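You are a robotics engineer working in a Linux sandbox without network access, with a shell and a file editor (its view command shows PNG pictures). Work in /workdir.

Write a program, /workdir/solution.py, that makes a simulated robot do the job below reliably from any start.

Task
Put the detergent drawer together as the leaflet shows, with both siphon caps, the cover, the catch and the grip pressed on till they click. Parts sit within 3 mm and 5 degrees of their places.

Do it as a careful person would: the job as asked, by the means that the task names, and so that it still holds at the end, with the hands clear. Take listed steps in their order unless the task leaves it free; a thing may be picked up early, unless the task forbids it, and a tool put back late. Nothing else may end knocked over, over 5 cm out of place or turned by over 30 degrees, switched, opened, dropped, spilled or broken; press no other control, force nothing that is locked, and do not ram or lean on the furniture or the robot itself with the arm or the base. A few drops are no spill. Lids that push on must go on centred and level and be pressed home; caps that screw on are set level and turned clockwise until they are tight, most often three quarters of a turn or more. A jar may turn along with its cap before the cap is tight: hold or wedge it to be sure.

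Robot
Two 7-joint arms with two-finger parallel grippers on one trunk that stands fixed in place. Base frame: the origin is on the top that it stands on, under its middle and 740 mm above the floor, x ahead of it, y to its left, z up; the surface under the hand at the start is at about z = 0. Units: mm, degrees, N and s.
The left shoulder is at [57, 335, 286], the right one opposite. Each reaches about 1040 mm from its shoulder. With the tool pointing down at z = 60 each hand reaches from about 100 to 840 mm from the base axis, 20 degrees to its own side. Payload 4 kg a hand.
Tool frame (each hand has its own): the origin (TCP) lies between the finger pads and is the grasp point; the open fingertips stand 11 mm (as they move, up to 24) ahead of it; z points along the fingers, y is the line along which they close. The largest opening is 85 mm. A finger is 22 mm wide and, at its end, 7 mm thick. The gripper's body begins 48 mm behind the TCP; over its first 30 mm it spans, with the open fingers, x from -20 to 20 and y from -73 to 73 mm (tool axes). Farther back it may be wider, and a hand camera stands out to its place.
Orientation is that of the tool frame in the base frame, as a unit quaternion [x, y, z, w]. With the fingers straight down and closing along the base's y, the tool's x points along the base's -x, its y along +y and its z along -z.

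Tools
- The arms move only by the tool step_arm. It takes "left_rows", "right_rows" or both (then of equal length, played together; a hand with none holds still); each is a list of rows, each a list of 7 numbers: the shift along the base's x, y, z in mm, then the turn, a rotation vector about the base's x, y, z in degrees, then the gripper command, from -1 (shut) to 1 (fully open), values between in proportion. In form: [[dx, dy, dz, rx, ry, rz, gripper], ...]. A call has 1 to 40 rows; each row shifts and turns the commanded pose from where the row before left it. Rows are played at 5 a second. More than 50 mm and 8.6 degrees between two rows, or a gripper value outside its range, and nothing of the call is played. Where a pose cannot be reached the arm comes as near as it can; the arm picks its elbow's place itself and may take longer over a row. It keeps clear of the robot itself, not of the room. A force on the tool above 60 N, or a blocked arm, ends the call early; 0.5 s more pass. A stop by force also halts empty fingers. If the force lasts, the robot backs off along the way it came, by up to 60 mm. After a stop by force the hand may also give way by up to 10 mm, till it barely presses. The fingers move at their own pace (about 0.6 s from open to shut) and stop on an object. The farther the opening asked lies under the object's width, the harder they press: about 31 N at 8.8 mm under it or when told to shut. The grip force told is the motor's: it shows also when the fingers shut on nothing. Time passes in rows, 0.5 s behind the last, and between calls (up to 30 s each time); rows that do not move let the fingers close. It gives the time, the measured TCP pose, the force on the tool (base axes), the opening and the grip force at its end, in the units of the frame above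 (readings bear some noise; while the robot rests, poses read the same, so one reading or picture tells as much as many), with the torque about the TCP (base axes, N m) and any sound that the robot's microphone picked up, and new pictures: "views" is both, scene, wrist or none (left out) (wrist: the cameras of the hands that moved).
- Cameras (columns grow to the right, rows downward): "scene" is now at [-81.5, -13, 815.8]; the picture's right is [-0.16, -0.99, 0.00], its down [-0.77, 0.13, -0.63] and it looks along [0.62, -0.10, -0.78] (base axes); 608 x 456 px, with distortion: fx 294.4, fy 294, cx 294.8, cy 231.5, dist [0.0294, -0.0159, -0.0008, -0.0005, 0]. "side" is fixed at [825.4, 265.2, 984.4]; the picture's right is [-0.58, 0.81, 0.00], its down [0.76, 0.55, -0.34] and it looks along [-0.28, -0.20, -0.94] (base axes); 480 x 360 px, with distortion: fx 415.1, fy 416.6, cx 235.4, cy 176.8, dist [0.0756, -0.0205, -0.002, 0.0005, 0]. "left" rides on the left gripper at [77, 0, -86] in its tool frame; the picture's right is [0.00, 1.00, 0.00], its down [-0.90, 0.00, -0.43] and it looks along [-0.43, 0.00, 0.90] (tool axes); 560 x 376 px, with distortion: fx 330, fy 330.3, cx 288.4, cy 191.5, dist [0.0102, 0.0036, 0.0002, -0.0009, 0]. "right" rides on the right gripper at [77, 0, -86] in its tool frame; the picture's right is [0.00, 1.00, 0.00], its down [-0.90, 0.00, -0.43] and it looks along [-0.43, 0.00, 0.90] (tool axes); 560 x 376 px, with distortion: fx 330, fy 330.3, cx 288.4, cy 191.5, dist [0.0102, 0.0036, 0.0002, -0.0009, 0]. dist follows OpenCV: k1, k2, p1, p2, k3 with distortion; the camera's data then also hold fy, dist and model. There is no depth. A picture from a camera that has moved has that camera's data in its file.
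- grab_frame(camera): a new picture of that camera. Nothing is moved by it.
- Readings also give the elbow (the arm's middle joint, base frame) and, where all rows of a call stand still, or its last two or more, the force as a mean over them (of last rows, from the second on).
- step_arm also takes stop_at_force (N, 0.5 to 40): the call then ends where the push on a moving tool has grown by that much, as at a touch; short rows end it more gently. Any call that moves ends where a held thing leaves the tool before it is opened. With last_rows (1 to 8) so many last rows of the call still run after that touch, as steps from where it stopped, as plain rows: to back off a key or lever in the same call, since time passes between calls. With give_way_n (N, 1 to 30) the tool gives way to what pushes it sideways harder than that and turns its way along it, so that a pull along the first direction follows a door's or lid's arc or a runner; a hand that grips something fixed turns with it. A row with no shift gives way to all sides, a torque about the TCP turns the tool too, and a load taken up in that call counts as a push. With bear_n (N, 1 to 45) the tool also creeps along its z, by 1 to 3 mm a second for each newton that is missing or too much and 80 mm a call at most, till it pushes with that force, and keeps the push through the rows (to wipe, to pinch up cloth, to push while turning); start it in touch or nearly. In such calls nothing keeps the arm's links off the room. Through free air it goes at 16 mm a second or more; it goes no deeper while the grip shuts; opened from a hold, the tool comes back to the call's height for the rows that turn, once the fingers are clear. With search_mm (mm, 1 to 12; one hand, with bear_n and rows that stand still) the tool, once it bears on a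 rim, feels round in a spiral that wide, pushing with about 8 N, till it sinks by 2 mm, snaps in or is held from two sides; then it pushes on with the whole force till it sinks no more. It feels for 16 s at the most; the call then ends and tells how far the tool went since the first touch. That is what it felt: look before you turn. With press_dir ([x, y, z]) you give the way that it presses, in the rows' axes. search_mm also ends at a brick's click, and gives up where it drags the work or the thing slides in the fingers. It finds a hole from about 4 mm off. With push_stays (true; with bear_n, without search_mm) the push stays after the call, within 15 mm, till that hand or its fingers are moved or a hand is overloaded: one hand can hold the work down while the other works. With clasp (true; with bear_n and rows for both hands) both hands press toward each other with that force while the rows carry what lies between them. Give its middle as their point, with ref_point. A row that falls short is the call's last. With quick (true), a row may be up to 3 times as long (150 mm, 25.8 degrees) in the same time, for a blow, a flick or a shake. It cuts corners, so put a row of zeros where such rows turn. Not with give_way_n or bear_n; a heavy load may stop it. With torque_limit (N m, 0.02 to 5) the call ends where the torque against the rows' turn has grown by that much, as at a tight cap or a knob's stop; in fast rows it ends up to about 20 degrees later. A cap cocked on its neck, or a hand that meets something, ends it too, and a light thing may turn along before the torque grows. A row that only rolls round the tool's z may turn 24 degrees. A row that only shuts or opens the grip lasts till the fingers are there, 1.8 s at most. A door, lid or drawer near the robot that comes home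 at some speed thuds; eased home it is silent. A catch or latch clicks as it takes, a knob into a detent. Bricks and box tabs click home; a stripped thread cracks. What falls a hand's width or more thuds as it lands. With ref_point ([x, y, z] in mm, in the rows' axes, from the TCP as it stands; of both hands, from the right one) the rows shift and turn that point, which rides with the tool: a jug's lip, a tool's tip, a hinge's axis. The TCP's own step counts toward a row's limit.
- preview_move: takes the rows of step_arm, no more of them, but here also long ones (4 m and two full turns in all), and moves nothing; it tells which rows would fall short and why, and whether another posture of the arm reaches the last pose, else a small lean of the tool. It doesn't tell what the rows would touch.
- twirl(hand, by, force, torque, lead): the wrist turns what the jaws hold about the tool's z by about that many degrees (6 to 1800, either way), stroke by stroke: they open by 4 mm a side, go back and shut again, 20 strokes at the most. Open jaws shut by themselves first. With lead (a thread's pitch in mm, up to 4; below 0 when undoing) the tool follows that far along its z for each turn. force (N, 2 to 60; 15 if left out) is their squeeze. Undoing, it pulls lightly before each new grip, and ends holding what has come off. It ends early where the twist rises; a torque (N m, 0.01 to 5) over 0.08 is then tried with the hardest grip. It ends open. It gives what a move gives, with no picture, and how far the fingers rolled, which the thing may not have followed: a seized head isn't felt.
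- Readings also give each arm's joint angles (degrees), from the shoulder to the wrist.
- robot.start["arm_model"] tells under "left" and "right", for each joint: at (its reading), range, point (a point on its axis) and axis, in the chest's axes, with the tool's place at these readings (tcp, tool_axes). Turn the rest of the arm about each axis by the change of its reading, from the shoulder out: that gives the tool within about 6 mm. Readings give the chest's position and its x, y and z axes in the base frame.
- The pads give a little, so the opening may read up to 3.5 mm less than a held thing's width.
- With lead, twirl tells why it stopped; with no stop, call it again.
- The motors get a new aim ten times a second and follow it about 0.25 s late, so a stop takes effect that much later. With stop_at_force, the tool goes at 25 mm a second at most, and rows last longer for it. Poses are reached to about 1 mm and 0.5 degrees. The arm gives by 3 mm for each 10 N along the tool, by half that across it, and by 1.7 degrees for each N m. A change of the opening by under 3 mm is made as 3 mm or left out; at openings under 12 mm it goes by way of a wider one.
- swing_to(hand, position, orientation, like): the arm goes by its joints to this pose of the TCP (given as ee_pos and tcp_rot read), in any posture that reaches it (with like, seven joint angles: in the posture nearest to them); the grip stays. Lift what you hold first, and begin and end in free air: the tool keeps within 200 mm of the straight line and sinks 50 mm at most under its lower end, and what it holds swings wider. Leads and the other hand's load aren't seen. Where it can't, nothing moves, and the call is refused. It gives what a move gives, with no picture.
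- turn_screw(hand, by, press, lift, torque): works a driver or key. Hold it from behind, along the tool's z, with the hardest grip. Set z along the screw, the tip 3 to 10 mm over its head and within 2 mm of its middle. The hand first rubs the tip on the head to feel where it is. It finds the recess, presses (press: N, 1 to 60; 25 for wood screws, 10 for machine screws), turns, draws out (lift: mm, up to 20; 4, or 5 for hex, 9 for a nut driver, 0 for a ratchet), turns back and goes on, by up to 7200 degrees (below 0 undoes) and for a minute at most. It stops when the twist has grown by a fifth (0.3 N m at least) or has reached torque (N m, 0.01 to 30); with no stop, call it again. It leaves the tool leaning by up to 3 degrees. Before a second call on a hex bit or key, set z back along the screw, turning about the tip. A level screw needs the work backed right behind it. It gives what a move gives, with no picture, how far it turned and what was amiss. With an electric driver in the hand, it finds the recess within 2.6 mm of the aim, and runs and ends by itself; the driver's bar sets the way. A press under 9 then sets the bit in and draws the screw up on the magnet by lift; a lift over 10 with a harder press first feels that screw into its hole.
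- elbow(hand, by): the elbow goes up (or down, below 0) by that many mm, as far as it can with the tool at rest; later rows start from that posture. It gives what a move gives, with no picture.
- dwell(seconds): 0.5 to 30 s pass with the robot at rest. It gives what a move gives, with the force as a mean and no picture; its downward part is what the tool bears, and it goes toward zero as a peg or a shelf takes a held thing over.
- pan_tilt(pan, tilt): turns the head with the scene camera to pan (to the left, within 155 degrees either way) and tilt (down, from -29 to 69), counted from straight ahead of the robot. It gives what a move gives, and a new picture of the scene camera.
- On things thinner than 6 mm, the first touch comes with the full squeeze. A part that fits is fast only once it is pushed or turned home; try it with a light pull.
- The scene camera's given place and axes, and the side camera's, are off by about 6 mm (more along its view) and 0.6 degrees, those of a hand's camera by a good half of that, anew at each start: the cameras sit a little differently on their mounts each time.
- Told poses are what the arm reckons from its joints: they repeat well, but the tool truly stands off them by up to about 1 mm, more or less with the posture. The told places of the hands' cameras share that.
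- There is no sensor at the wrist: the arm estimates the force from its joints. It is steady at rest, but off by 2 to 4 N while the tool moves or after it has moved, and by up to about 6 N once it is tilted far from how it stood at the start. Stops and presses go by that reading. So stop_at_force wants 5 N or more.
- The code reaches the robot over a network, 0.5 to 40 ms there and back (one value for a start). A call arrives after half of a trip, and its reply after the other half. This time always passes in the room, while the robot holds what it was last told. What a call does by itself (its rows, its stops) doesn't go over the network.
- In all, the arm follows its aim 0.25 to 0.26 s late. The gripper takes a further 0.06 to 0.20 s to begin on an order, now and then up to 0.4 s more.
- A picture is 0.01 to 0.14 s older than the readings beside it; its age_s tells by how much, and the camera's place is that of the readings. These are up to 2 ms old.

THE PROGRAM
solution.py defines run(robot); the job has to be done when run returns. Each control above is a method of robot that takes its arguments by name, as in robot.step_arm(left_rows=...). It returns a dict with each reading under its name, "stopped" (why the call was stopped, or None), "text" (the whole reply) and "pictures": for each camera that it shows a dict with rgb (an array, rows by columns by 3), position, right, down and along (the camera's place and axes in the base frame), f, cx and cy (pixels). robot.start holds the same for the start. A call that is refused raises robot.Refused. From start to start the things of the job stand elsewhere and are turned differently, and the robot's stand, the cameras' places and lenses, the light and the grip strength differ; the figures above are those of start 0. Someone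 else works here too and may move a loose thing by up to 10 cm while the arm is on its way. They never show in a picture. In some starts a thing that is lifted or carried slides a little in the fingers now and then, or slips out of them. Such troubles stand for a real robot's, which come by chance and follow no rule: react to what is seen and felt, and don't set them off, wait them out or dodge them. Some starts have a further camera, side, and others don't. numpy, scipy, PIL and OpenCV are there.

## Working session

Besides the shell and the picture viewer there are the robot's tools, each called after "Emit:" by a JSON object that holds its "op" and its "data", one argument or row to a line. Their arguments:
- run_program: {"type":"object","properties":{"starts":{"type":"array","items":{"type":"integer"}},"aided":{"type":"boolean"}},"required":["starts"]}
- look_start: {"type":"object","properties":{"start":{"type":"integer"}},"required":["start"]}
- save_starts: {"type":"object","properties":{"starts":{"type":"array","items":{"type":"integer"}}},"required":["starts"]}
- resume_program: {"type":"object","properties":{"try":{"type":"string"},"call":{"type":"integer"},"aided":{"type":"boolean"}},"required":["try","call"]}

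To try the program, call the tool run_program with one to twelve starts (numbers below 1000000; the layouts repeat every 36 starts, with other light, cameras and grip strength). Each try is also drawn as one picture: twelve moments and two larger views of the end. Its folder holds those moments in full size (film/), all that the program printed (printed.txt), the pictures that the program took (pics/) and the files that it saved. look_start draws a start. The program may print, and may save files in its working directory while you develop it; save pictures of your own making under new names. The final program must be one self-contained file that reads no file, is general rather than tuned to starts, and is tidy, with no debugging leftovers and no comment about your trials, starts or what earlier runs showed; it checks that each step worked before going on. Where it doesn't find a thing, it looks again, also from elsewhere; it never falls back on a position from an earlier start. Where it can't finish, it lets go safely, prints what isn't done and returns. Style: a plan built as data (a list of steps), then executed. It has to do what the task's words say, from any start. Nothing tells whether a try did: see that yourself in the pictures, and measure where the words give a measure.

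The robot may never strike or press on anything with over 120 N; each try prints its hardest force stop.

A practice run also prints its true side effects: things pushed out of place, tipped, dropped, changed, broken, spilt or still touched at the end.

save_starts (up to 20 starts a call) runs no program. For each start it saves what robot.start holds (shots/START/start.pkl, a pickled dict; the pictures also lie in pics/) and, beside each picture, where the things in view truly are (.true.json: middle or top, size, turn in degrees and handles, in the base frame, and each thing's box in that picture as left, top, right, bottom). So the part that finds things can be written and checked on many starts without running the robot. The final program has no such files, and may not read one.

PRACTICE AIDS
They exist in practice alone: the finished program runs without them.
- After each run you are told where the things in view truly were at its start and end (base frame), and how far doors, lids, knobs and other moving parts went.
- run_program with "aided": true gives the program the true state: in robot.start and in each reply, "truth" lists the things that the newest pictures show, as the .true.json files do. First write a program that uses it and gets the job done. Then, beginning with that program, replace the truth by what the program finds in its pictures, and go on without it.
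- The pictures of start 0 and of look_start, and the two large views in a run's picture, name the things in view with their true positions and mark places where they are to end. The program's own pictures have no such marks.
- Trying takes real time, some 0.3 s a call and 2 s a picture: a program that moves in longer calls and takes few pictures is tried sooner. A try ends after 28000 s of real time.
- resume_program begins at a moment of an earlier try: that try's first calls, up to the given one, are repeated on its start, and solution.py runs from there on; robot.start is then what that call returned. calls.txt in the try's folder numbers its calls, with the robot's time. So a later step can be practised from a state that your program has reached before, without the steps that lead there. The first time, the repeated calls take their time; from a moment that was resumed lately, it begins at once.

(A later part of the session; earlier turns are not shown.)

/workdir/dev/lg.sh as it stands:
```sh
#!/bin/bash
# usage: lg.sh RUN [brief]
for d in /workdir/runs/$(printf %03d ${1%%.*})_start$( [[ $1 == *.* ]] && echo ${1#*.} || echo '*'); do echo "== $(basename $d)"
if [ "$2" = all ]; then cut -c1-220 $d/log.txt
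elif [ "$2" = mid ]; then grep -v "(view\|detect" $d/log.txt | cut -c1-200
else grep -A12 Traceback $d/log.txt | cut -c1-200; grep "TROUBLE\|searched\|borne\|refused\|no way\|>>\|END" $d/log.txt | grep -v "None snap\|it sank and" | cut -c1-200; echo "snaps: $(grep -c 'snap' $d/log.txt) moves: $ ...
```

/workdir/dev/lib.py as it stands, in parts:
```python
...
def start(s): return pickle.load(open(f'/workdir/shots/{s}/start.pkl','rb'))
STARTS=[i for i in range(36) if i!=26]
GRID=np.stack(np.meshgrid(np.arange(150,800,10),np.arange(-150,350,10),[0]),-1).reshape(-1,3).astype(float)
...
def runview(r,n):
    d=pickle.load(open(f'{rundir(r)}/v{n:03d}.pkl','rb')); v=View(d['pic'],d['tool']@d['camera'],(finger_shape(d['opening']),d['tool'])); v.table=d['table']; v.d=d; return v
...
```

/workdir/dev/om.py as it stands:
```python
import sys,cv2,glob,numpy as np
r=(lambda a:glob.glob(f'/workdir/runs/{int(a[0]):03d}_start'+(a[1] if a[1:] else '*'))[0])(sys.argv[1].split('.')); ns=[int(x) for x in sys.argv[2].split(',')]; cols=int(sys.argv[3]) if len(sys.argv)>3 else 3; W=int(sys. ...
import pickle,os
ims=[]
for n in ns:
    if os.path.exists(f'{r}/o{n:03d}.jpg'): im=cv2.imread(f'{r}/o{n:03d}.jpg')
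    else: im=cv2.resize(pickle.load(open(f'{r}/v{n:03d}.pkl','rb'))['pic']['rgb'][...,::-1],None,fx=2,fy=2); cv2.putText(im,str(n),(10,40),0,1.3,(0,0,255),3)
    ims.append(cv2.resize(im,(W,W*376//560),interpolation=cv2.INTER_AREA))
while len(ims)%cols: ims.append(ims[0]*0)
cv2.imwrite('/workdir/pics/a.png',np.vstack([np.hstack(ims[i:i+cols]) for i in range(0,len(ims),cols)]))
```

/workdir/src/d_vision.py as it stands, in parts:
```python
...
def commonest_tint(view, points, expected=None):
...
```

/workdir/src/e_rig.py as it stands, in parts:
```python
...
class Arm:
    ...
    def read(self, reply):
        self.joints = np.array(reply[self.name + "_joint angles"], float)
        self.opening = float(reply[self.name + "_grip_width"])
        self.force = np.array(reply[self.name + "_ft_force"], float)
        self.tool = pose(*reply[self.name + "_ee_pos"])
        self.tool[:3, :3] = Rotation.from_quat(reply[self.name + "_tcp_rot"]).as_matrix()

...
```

View /workdir/pics/a.png

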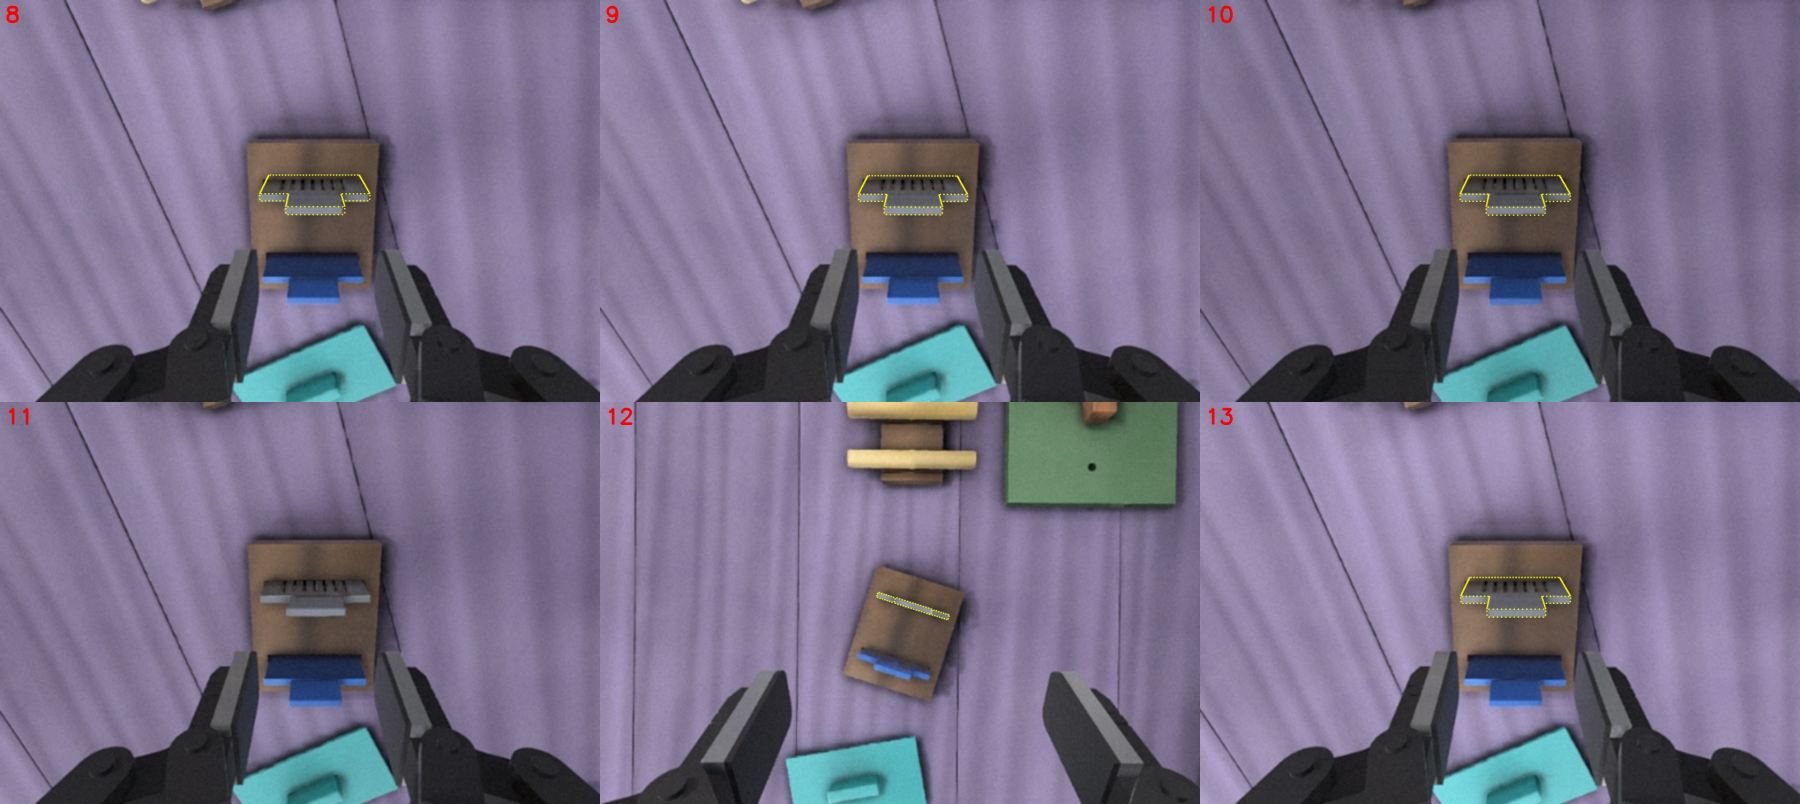

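```bash
cd /workdir && dev/lg.sh 18.17 all | grep -v "TRUE\|(view" | sed -n 12,120p
```

```text
[21 54s] detect grip [(0.95, 323, array([261., 112.,  10.])), (0.87, 279, array([257., 108.,  10.])), (0.82, 232, array([265., 116.,  10.]))]
[44 117s] detect leaflet [(0.98, 1028, array([558.,  84., 132.]))]
[44 117s] MOVE powder comb left 22 23 4 True [134.73 455.15   5.11]
[48 130s] sight powder comb 0.7 339 [1.18 1.58 0.55] [-0.09  0.03 -0.78]
[52 135s] gripped 3.9 4 [ 0.58 -0.72 -0.05] [ 0.  -0.8  1.6]
[63 145s] in hand 0.8 425 3.9 [ 0.04 -0.03  0.13] [ 0.13  0.01 -0.04]
[63 145s] measure body 0.93 2254 [-0.58 -2.54 -1.35] [-0.18  0.13 -0.65]
[63 145s] off 0.9
[66 150s] in hand 0.84 424 3.9 [ 0.13 -0.04  0.48] [ 0.11 -0.01  0.  ]
[66 150s] measure body 0.92 2502 [-0.27  0.01 -0.43] [-0.02  0.06  0.03]
[66 150s] off 0.55
[68 162s] pushed [ 0.55  0.3  -0.47] [-0.2 -1.5  1.1] 0
[72 166s] measure body 0.94 2775 [0.71 0.34 0.36] [ 0.01  0.05 -0.18]
[72 166s] check 0.62 199 [ 0.36  0.42 -0.03] [-0.09 -0.09 -0.28]
[77 180s] measure body 0.89 2745 [ 0.86 -0.28 -0.3 ] [ 0.04 -0.   -0.01]
[77 180s] check 0.82 204 [-0.46  0.25  0.05] [0.01 0.27 0.22]
[77 180s] MOVE liquid flap left 30 30 28 True [208.13 364.14   3.52]
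[82 197s] sight liquid flap 0.89 366 [ 0.81 -2.13 -0.68] [-0.17 -0.12 -1.78]
[86 202s] gripped 28.1 28 [ 0.35  0.18 -0.08] [-0.6  0.8  2.5]
[97 213s] in hand 0.77 503 28.1 [-0.15 -0.08 -0.39] [ 0.07 -0.75  0.02]
[97 213s] measure body 0.83 2115 [0.84 2.78 0.9 ] [-0.06  0.11 -0.05]
[97 213s] off 2.75
[100 218s] in hand 0.73 503 28.1 [ 0.01 -0.1  -0.58] [ 0.07 -1.12  0.06]
[100 218s] measure body 0.83 2189 [-0.17 -0.1   0.01] [0.05 0.07 0.06]
[100 218s] off 0.51
[102 229s] pushed [-0.12 -0.19 -0.58] [-1.1 -0.5  3.3] 0
[106 233s] measure body 0.85 3466 [ 1.3  -1.39 -0.14] [ 0.18 -0.22 -0.31]
[106 233s] check 0.88 288 [ 0.07  0.18 -0.17] [0.13 0.2  0.11]
[112 245s] sight first siphon cap 0.9 271 [ 2.66 -3.34  0.27] [ 0.03 -0.02 -1.07]
[112 245s] hole 0.05
[112 245s] MOVE first siphon cap left 33 60 18 False [318.2  494.97   0.  ]
[116 255s] sight first siphon cap 0.79 166 [1.06 6.49 2.69] [-0.22  0.02 -0.09]
[116 255s] hole 0.08
[120 260s] gripped 0.0 18 [-0.1   0.35 -1.75] [2.6 0.6 7.1]
[122 264s] TROUBLE the first siphon cap was not gripped
[125 267s] detect first siphon cap [(0.84, 70, array([251., 231.,  10.])), (0.84, 70, array([251., 231.,  10.])), (0.83, 69, array([251., 231.,  10.]))]
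[129 273s] sight first siphon cap 0.84 275 [ 0.19 -0.25 -0.31] [0.07 0.01 1.17]
[129 273s] hole -0.06
[129 273s] MOVE first siphon cap left 15 15 18 False [230.6  202.38   8.97]
[133 282s] sight first siphon cap 0.93 195 [0.19 2.31 0.51] [ 0.07  0.03 -0.07]
[137 287s] gripped 17.2 18 [ 0.17  0.13 -0.2 ] [0.6 1.9 0.6]
[146 294s] in hand 0.9 102 17.2 [-0.94 -0.1   0.83] [0.02 0.61 0.09]
[149 300s] set down [ 0.81 -0.41  0.1 ] [-0.9 -0.6 -0.9]
[151 303s] MOVE first siphon cap left 38 52 18 False [247.49 212.13   0.  ]
[157 324s] sight first siphon cap 0.94 198 [ 0.88 -1.12  0.73] [-0.01 -0.   -0.19]
[161 329s] gripped 17.7 18 [-0.57 -0.56 -0.81] [ 0.9 -0.2  1.6]
[172 344s] in hand 0.97 158 17.7 [-0.94 -0.07  2.93] [ 0.06  0.01 -0.05]
[175 350s] set down [-0.67 -0.99  0.16] [0.1 0.5 2.3]
[177 353s] MOVE first siphon cap left 15 15 18 True [176.14 508.66   4.32]
[181 359s] sight first siphon cap 0.77 168 [-3.55 -1.66 -1.04] [-0.04 -0.   -0.  ]
[181 359s] hole -0.04
[185 364s] gripped 17.9 18 [ 0.05 -0.32  0.64] [ 1.  -0.5  1.3]
[194 374s]   >> swing_to stopped (left hand): the held thing left the tool; the commanded pose is now the measured one None
[194 374s] TROUBLE the first siphon cap has left the fingers
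[197 377s] detect first siphon cap []
[202 388s] detect first siphon cap []
[221 418s] detect first siphon cap []
[241 451s] detect first siphon cap []
[241 451s] TROUBLE the first siphon cap is nowhere to be seen
[243 454s] detect first siphon cap []
[247 461s] detect first siphon cap []
[266 492s] detect first siphon cap []
[286 524s] detect first siphon cap []
[286 524s] TROUBLE the first siphon cap is nowhere to be seen
[288 527s] detect first siphon cap []
[292 534s] detect first siphon cap []
[311 567s] detect first siphon cap []
[331 599s] detect first siphon cap []
[331 599s] TROUBLE the first siphon cap is nowhere to be seen
[333 602s] detect first siphon cap []
[337 609s] detect first siphon cap []
[356 641s] detect first siphon cap []
[376 674s] detect first siphon cap []
[376 674s] TROUBLE the first siphon cap is nowhere to be seen
[378 677s] detect first siphon cap []
[382 684s] detect first siphon cap []
[401 714s] detect first siphon cap []
[421 747s] detect first siphon cap []
[421 747s] TROUBLE the first siphon cap is nowhere to be seen
[423 750s] detect first siphon cap []
[427 757s] detect first siphon cap []
[446 788s] detect first siphon cap []
[466 819s] detect first siphon cap []
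[466 819s] TROUBLE the first siphon cap is nowhere to be seen
[467 826s] END cpu 136.95 pics 126
```

```bash
cd /workdir && dev/lg.sh 18.16 all | grep -v "TRUE" | sed -n 12,400p | grep -v "in hand\|off " | cut -c1-150 | tail -150
```

```text
[178 354s] set down [ 0.58  0.24 -0.61] [ 2.  -0.9  2.7]
[180 357s] MOVE second siphon cap left 33 60 18 False [300.52 229.81   0.  ]
[185 368s] sight second siphon cap 0.89 153 [ 3.13 -1.62 -1.65] [-0.14  0.23  0.59]
[185 368s]   (view 37 )
[185 368s] hole 0.0
[189 373s] gripped 17.9 18 [ 0.16 -1.03 -0.51] [-1.6 -0.3  2. ]
[203 397s] set down [ 0.44 -0.48 -1.57] [-0.5 -0.6  5.1]
[205 400s] MOVE second siphon cap right 7 8 18 True [212.16 362.98   2.91]
[214 426s] sight second siphon cap 0.0 0 [0. 0. 0.] [0. 0. 0.]
[214 426s]   (view 41 )
[214 426s] TROUBLE the second siphon cap is not where it was
[216 427s] detect second siphon cap []
[216 427s]   (view 42 )
[220 431s] detect second siphon cap []
[220 431s]   (view 43 )
[245 470s] detect second siphon cap [(0.87, 50, array([302., 229.,  19.]))]
[245 470s]   (view 44 45 46 47 48 49 )
[245 470s] MOVE second siphon cap right 7 8 18 True [212.16 362.98   2.91]
[251 485s] sight second siphon cap 0.65 159 [-0.66 -1.44 -0.51] [-0.11 -0.06 -0.  ]
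[251 485s]   (view 50 )
[251 485s] hole -0.01
[255 490s] gripped 17.9 18 [-0.6  -0.25 -0.9 ] [-1.5 -1.6  1.1]
[265 498s] measure body 0.66 2558 [-0.2  -0.43  0.19] [-0.35  0.3   0.11]
[265 498s]   (view 53 )
[268 503s] measure body 0.63 2389 [ 0.13  0.12 -0.06] [-0.04  0.16 -0.01]
[268 503s]   (view 54 )
[270 513s] pushed [0.11 0.98 1.13] [-1.  -1.4  0.6] 1
[276 518s] measure body 0.8 2639 [-0.25  0.57 -0.14] [-0.06 -0.08 -0.06]
[276 518s]   (view 55 )
[279 526s] touched [0.23 0.36 3.05] [-1.4 -1.1  3.3] 1
[280 528s] pressed 18 [0.53 2.06 2.65] [-2.4 -6.  18.1] 1
[281 530s]   >> step_arm None snap
[281 530s] pressed 27 [0.73 3.36 1.45] [-3.8 -9.3 27.2] 2
[282 532s] MOVE softener cover right 8 7 10 True [224.4  338.26  44.86]
[288 543s] sight softener cover 0.97 684 [-1.15 -0.86  0.42] [-0.02  0.07  0.1 ]
[288 543s]   (view 56 )
[292 548s] gripped 9.9 10 [ 0.58 -0.32 -0.48] [-2.  -1.7  0.4]
[303 561s] measure body 0.85 1106 [0.06 2.41 0.98] [0.27 0.08 0.15]
[303 561s]   (view 59 )
[306 566s] measure body 0.58 1206 [-0.06 -0.05  0.04] [ 0.06 -0.14 -0.05]
[306 566s]   (view 60 )
[306 566s] TROUBLE the body is not where it was
[309 572s] detect body []
[309 572s]   (view 61 )
[312 576s] detect body []
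[312 576s]   (view 62 )
[340 632s] detect body []
[340 632s]   (view 63 64 65 66 67 68 )
[368 684s] detect body []
[368 684s]   (view 69 70 71 72 73 74 )
[368 684s] TROUBLE the body is nowhere to be seen
[370 689s] detect body []
[370 689s]   (view 75 )
[373 691s] detect body []
[373 691s]   (view 76 )
[401 746s] detect body []
[401 746s]   (view 77 78 79 80 81 82 )
[429 798s] detect body []
[429 798s]   (view 83 84 85 86 87 88 )
[429 798s] TROUBLE the body is nowhere to be seen
[431 803s] detect body []
[431 803s]   (view 89 )
[434 805s] detect body []
[434 805s]   (view 90 )
[462 860s] detect body []
[462 860s]   (view 91 92 93 94 95 96 )
[490 911s] detect body []
[490 911s]   (view 97 98 99 100 101 102 )
[490 911s] TROUBLE the body is nowhere to be seen
[492 916s] detect body []
[492 916s]   (view 103 )
[495 918s] detect body []
[495 918s]   (view 104 )
[523 973s] detect body []
[523 973s]   (view 105 106 107 108 109 110 )
[551 1023s] detect body [(0.7, 1207, array([225., 413.,  25.]))]
[551 1023s]   (view 111 112 113 114 115 116 )
[551 1023s] MOVE softener cover right 39 7 9.9 True [224.7  341.37  44.31]
[555 1030s] measure body 0.64 1071 [-0.46 -0.69  1.59] [0.05 0.1  0.13]
[555 1030s]   (view 117 )
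[558 1034s] measure body 0.62 1153 [-0.2  -0.15 -0.34] [0.05 0.02 0.04]
[558 1034s]   (view 118 )
[560 1040s] pushed [-0.11  0.35  0.03] [-1.9 -2.3  2.6] 2
[566 1047s] measure body 0.58 1161 [-0.23  0.8   0.18] [ 0.02  0.06 -0.05]
[566 1047s]   (view 119 )
[566 1047s] TROUBLE the body is not where it was
[568 1049s] detect body []
[568 1049s]   (view 120 )
[572 1054s] detect body [(0.68, 676, array([224., 413.,  26.]))]
[572 1054s]   (view 121 )
[576 1059s] measure body 0.66 1315 [-0.56  0.49  0.06] [-0.39 -0.17 -0.28]
[576 1059s]   (view 122 )
[579 1066s] touched [ 0.11  0.69 -0.15] [-3.  -4.6  0.7] 2
[580 1068s]   >> step_arm None snap
[580 1068s] pressed 18 [ 0.51  1.79 -1.25] [ -4.1 -10.   18.2] 3
[581 1070s] MOVE release catch right 22 22 23.7 True [171.07 450.34  39.67]
[586 1082s] sight release catch 0.92 160 [-1.06  1.56 -1.74] [-0.01  0.02 -0.  ]
[586 1082s]   (view 123 )
[586 1082s] hole 0.01
[590 1086s] gripped 23.7 23.7 [ 0.09 -0.86 -0.38] [ 0.  -1.4 -0.3]
[601 1097s] measure body 0.91 1870 [ 1.35 -0.26 -0.62] [0.19 0.21 0.41]
[601 1097s]   (view 126 )
[604 1102s] measure body 0.85 1610 [-0.24 -0.07 -0.08] [0.03 0.21 0.02]
[604 1102s]   (view 127 )
[606 1108s] pushed [0.22 0.56 7.68] [ 0.8 -0.6 -0.9] 3
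[607 1125s] searched [ 0.22  0.36 -1.42] [-3.4 -0.1  8.6] 3
[613 1132s] measure body 0.91 1799 [ 1.11 -0.74 -0.06] [-0.04 -0.13  1.02]
[613 1132s]   (view 128 )
[616 1140s] touched [0.42 0.53 4.91] [ 0.6 -1.9  0.5] 3
[617 1142s]   >> step_arm None snap
[617 1142s] pressed 18 [0.22 2.63 3.51] [ 0.2 -6.9 17.3] 4
[618 1143s] MOVE front panel left 8 8 14 True [165.95 529.17   0.04]
[625 1165s] sight front panel 0.98 868 [-0.56 -0.38  0.18] [ 0.01  0.02 -0.01]
[625 1165s]   (view 129 )
[629 1170s] gripped 13.6 14 [-0.03 -0.3  -0.64] [ 1.1 -0.9  2. ]
[640 1186s] measure body 0.77 1707 [1.04 0.17 0.15] [ 0.03  0.22 -0.41]
[640 1186s]   (view 132 )
[643 1190s] measure body 0.86 1813 [-0.12 -0.08  0.11] [-0.11  0.05 -0.02]
[643 1190s]   (view 133 )
[645 1195s] pushed [ 0.62  0.18 47.33] [ 1.  -1.6  4.6] 4
[646 1208s]   >> step_arm stopped in row 8 (left hand): it sank and bears again, or is held from two sides; the commanded pose is now the measured one
[646 1208s] searched [-2.98  4.48 -2.17] [ 1.  -1.4  2.8] 4
[650 1212s] measure body 0.75 1764 [-0.79  0.98  0.2 ] [0.04 0.04 0.11]
[650 1212s]   (view 134 )
[650 1212s] check 0.27 1131 [ 1.19  0.02 -0.05] [ 0.16  0.09 -0.42]
[650 1212s]   (view 134 )
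[654 1218s] measure body 0.91 1649 [-1.24  3.12 -0.95] [ 0.34 -0.05  0.04]
[654 1218s]   (view 135 )
[654 1218s] check 0.79 801 [ 0.82  0.21 -0.01] [-0.11 -0.1  -0.05]
[654 1218s]   (view 135 )
[654 1218s] MOVE grip left 8 8 20 True [165.88 533.52  70.47]
[659 1229s] sight grip 0.93 377 [0.08 0.15 0.48] [-0.02 -0.21 -0.37]
[659 1229s]   (view 136 )
[659 1229s] hole 0.01
[663 1234s] gripped 0.0 20 [ 0.69  0.47 -0.01] [ 0.2 -0.6  2.6]
[665 1237s] TROUBLE the grip was not gripped
[667 1238s] detect grip [(0.94, 336, array([319.,  50.,   6.])), (0.82, 212, array([329.,  48.,   6.])), (0.66, 133, array([306.,  52.,   6.]))]
[667 1238s]   (view 137 )
[667 1238s] MOVE grip left 7 8 20 True [165.88 533.52  70.47]
[670 1243s] sight grip 0.97 390 [ 0.34 -1.15  0.93] [-0.03 -0.22 -0.08]
[670 1243s]   (view 138 )
[670 1243s] hole 0.0
[674 1248s] gripped 20.0 20 [-0.2   0.17 -0.13] [ 0.  -2.   2.2]
[687 1262s] measure front panel 0.95 216 [-0.25  0.67 -0.62] [-0.15 -0.04 -0.35]
[687 1262s]   (view 141 )
[690 1267s] measure front panel 0.98 249 [ 0.14 -0.16 -0.66] [-0.01 -0.01  0.07]
[690 1267s]   (view 142 )
[692 1273s]   >> step_arm stopped in row 12 (left hand): the force on the tool changed by as much as was asked; the commanded pose now lies on the row
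[692 1273s] pushed [-0.3  -0.26  0.64] [ 0.5 -2.3  2.7] 5
[697 1290s] END cpu 217.47 pics 143
```

```bash
cd /workdir && python dev/om.py 18.16 41,50,53,59,60,62,119,133,134 3 600
```

```text
(no output)
```

View /workdir/pics/a.png

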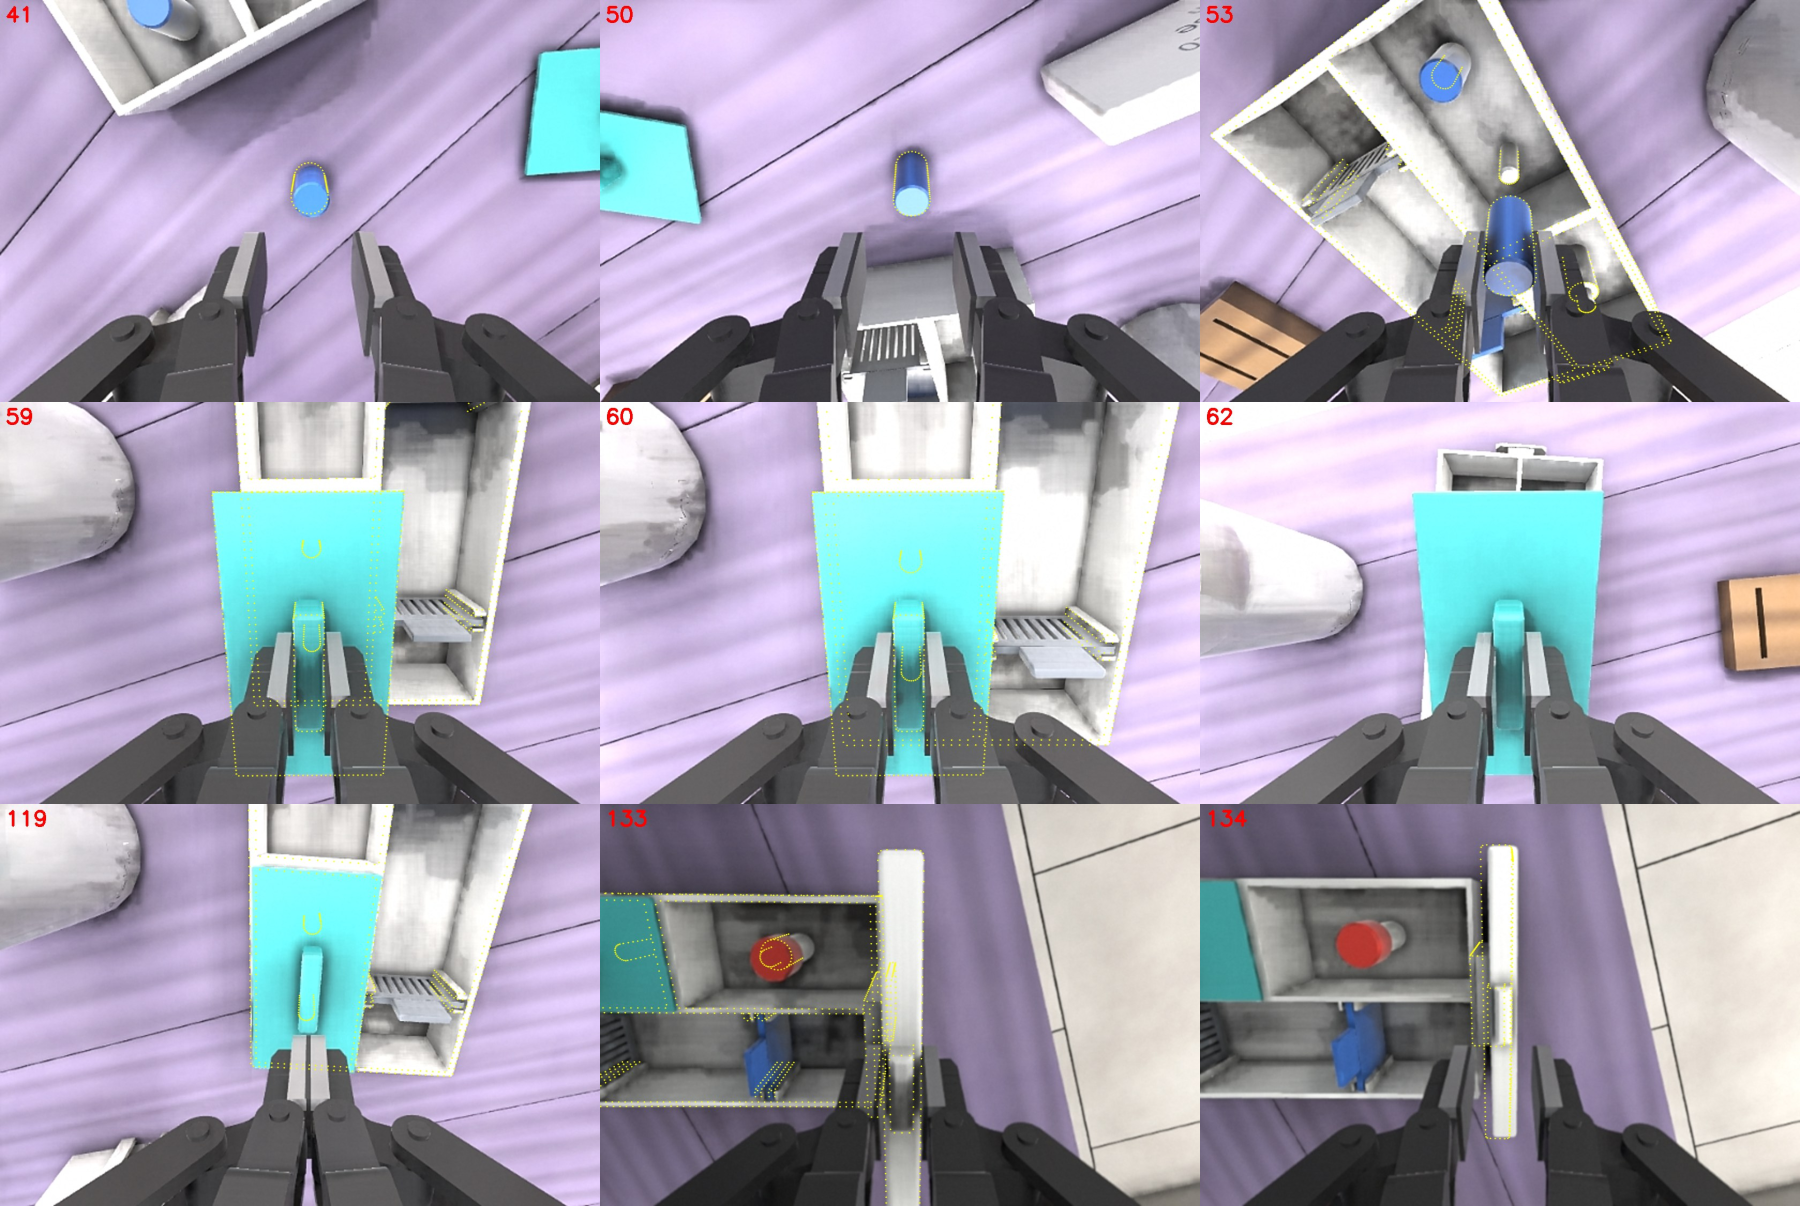

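```bash
cd /workdir && cat > dev/t18.py <<'EOF'
exec(open('/workdir/dev/lib.py').read())
for s in STARTS:
    st=start(s); out=[]
    for c in ('left','right','scene'):
        rgb=np.asarray(st['pictures'][c]['rgb']); out.append(f"{c} sat {(rgb.max(2)>=250).mean():.2f} med {np.median(rgb.reshape(-1,3),0)}")
    print(s,*out)
for n in (1,41,42,43,50,53):
    v=runview('18.16',n); rgb=v.lens['rgb']; print(n,v.d['arm'],v.table,commonest_tint(v,GRID),(rgb.max(2)>=250).mean(),np.median(rgb.reshape(-1,3),0))
v=runview('18.16',41); print(v.lens['rgb'][155:200:3,290], (v.tint-v.table)[155:200:3,290])
v=runview('18.16',50); print(v.lens['rgb'][145:200:4,290], (v.tint-v.table)[145:200:4,290])
EOF
python dev/t18.py
```

```text
0 left sat 0.07 med [122. 117. 148.] right sat 0.00 med [117. 108. 142.] scene sat 0.04 med [152. 151. 163.]
1 left sat 0.00 med [132. 121. 139.] right sat 0.00 med [126. 115. 134.] scene sat 0.00 med [106. 103. 111.]
2 left sat 0.00 med [102.  91. 113.] right sat 0.00 med [123. 105. 123.] scene sat 0.00 med [112. 118. 128.]
3 left sat 0.01 med [128. 119. 152.] right sat 0.00 med [115. 108. 142.] scene sat 0.00 med [131. 133. 146.]
4 left sat 0.00 med [103.  91. 114.] right sat 0.00 med [128. 123. 156.] scene sat 0.01 med [131. 129. 143.]
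5 left sat 0.00 med [ 86.  80. 102.] right sat 0.00 med [107. 102. 126.] scene sat 0.00 med [109. 113. 122.]
6 left sat 0.00 med [122. 109. 131.] right sat 0.00 med [105.  94. 112.] scene sat 0.00 med [121. 109. 115.]
7 left sat 0.00 med [121. 110. 141.] right sat 0.00 med [113. 103. 127.] scene sat 0.00 med [137. 137. 146.]
8 left sat 0.00 med [122. 110. 139.] right sat 0.00 med [119. 104. 127.] scene sat 0.00 med [129. 127. 140.]
9 left sat 0.00 med [147. 136. 163.] right sat 0.00 med [112. 107. 128.] scene sat 0.00 med [132. 130. 139.]
10 left sat 0.05 med [118. 110. 146.] right sat 0.00 med [109. 103. 136.] scene sat 0.01 med [129. 130. 155.]
11 left sat 0.00 med [100.  92. 116.] right sat 0.01 med [132. 127. 163.] scene sat 0.00 med [110. 112. 132.]
12 left sat 0.00 med [107.  99. 127.] right sat 0.00 med [104.  97. 114.] scene sat 0.00 med [127. 130. 138.]
13 left sat 0.00 med [108.  90. 105.] right sat 0.01 med [120. 105. 121.] scene sat 0.00 med [107. 109. 122.]
14 left sat 0.00 med [ 98.  93. 126.] right sat 0.00 med [102.  97. 130.] scene sat 0.14 med [138. 141. 173.]
15 left sat 0.00 med [100.  91. 115.] right sat 0.00 med [ 93.  90. 115.] scene sat 0.00 med [118. 118. 130.]
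16 left sat 0.00 med [144. 133. 159.] right sat 0.18 med [162. 147. 180.] scene sat 0.00 med [125. 122. 129.]
17 left sat 0.00 med [145. 132. 149.] right sat 0.00 med [133. 114. 134.] scene sat 0.00 med [130. 123. 124.]
18 left sat 0.00 med [123. 114. 138.] right sat 0.03 med [128. 132. 166.] scene sat 0.00 med [142. 141. 151.]
19 left sat 0.09 med [135. 128. 162.] right sat 0.00 med [103. 100. 126.] scene sat 0.00 med [118. 126. 142.]
20 left sat 0.00 med [116. 103. 125.] right sat 0.00 med [118. 105. 123.] scene sat 0.02 med [146. 142. 144.]
21 left sat 0.00 med [ 86.  80. 103.] right sat 0.00 med [116. 109. 136.] scene sat 0.00 med [119. 119. 128.]
22 left sat 0.00 med [116. 109. 134.] right sat 0.00 med [108.  97. 116.] scene sat 0.00 med [135. 135. 136.]
23 left sat 0.00 med [115. 107. 134.] right sat 0.00 med [104.  97. 118.] scene sat 0.00 med [135. 134. 147.]
24 left sat 0.00 med [104.  94. 116.] right sat 0.00 med [ 99.  91. 106.] scene sat 0.00 med [110. 105. 118.]
25 left sat 0.00 med [100.  98. 133.] right sat 0.01 med [125. 123. 163.] scene sat 0.00 med [127. 137. 150.]
27 left sat 0.01 med [119. 108. 140.] right sat 0.00 med [121.5 108.  133. ] scene sat 0.00 med [132. 126. 132.]
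28 left sat 0.00 med [102.  93. 120.] right sat 0.00 med [101.  93. 113.] scene sat 0.00 med [108. 119. 147.]
29 left sat 0.00 med [130. 125. 161.] right sat 0.00 med [ 95.  94. 127.] scene sat 0.00 med [122. 133. 149.]
30 left sat 0.00 med [111.  97. 117.] right sat 0.00 med [113. 102. 121.] scene sat 0.00 med [137. 129. 134.]
31 left sat 0.00 med [116. 102. 122.] right sat 0.00 med [122. 108. 129.] scene sat 0.00 med [136. 130. 134.]
32 left sat 0.00 med [111. 104. 128.] right sat 0.00 med [107.  98. 118.] scene sat 0.00 med [119. 125. 135.]
33 left sat 0.02 med [128. 115. 142.] right sat 0.00 med [112. 105. 131.] scene sat 0.00 med [142. 144. 151.]
34 left sat 0.00 med [141. 125. 143.] right sat 0.08 med [150. 136. 160.] scene sat 0.00 med [121. 116. 121.]
35 left sat 0.04 med [129. 116. 146.] right sat 0.00 med [116. 110. 145.] scene sat 0.00 med [113. 115. 135.]
1 right [0.11 0.21] [0.11 0.21] 0.17656724924012157 [162. 147. 180.]
41 right [0.11 0.21] [0.1 0.2] 0.0550056990881459 [186. 170. 208.]
42 right [0.11 0.21] [0.1 0.2] 0.09951557750759879 [195. 180. 217.]
43 right [0.11 0.21] [0.1 0.2] 0.17544642857142856 [203. 186. 224.]
50 right [0.11 0.21] [0.1  0.19] 0.25223214285714285 [208. 192. 230.]
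53 right [0.11 0.21] [ 0.01 -0.  ] 0.16454217325227963 [172. 159. 183.]
[[ 77  84 133]
 [ 85 108 185]
 [ 99 135 227]
 [ 96 134 228]
 [103 149 250]
 [114 180 255]
 [ 98 180 248]
 [100 182 255]
 [ 99 181 253]
 [101 183 255]
 [103 185 255]
 [102 184 255]
 [102 184 255]
 [101 183 254]
 [103 186 255]] [[-0.18  0.19]
 [-0.34  0.29]
 [-0.39  0.29]
 [-0.42  0.29]
 [-0.46  0.28]
 [-0.55  0.13]
 [-0.66  0.08]
 [-0.67  0.11]
 [-0.68  0.11]
 [-0.67  0.11]
 [-0.67  0.1 ]
 [-0.67  0.1 ]
 [-0.67  0.1 ]
 [-0.67  0.1 ]
 [-0.67  0.1 ]]
[[ 59  77 132]
 [ 69  92 158]
 [ 72  98 169]
 [ 71 100 174]
 [ 71 101 178]
 [ 73 104 184]
 [ 72 106 188]
 [107 154 247]
 [182 239 255]
 [183 239 255]
 [181 238 254]
 [184 240 255]
 [183 240 255]
 [183 238 254]] [[-0.35  0.28]
 [-0.36  0.29]
 [-0.38  0.3 ]
 [-0.41  0.31]
 [-0.43  0.32]
 [-0.44  0.33]
 [-0.46  0.33]
 [-0.48  0.25]
 [-0.38 -0.14]
 [-0.37 -0.15]
 [-0.37 -0.15]
 [-0.37 -0.15]
 [-0.37 -0.15]
 [-0.37 -0.15]]
```

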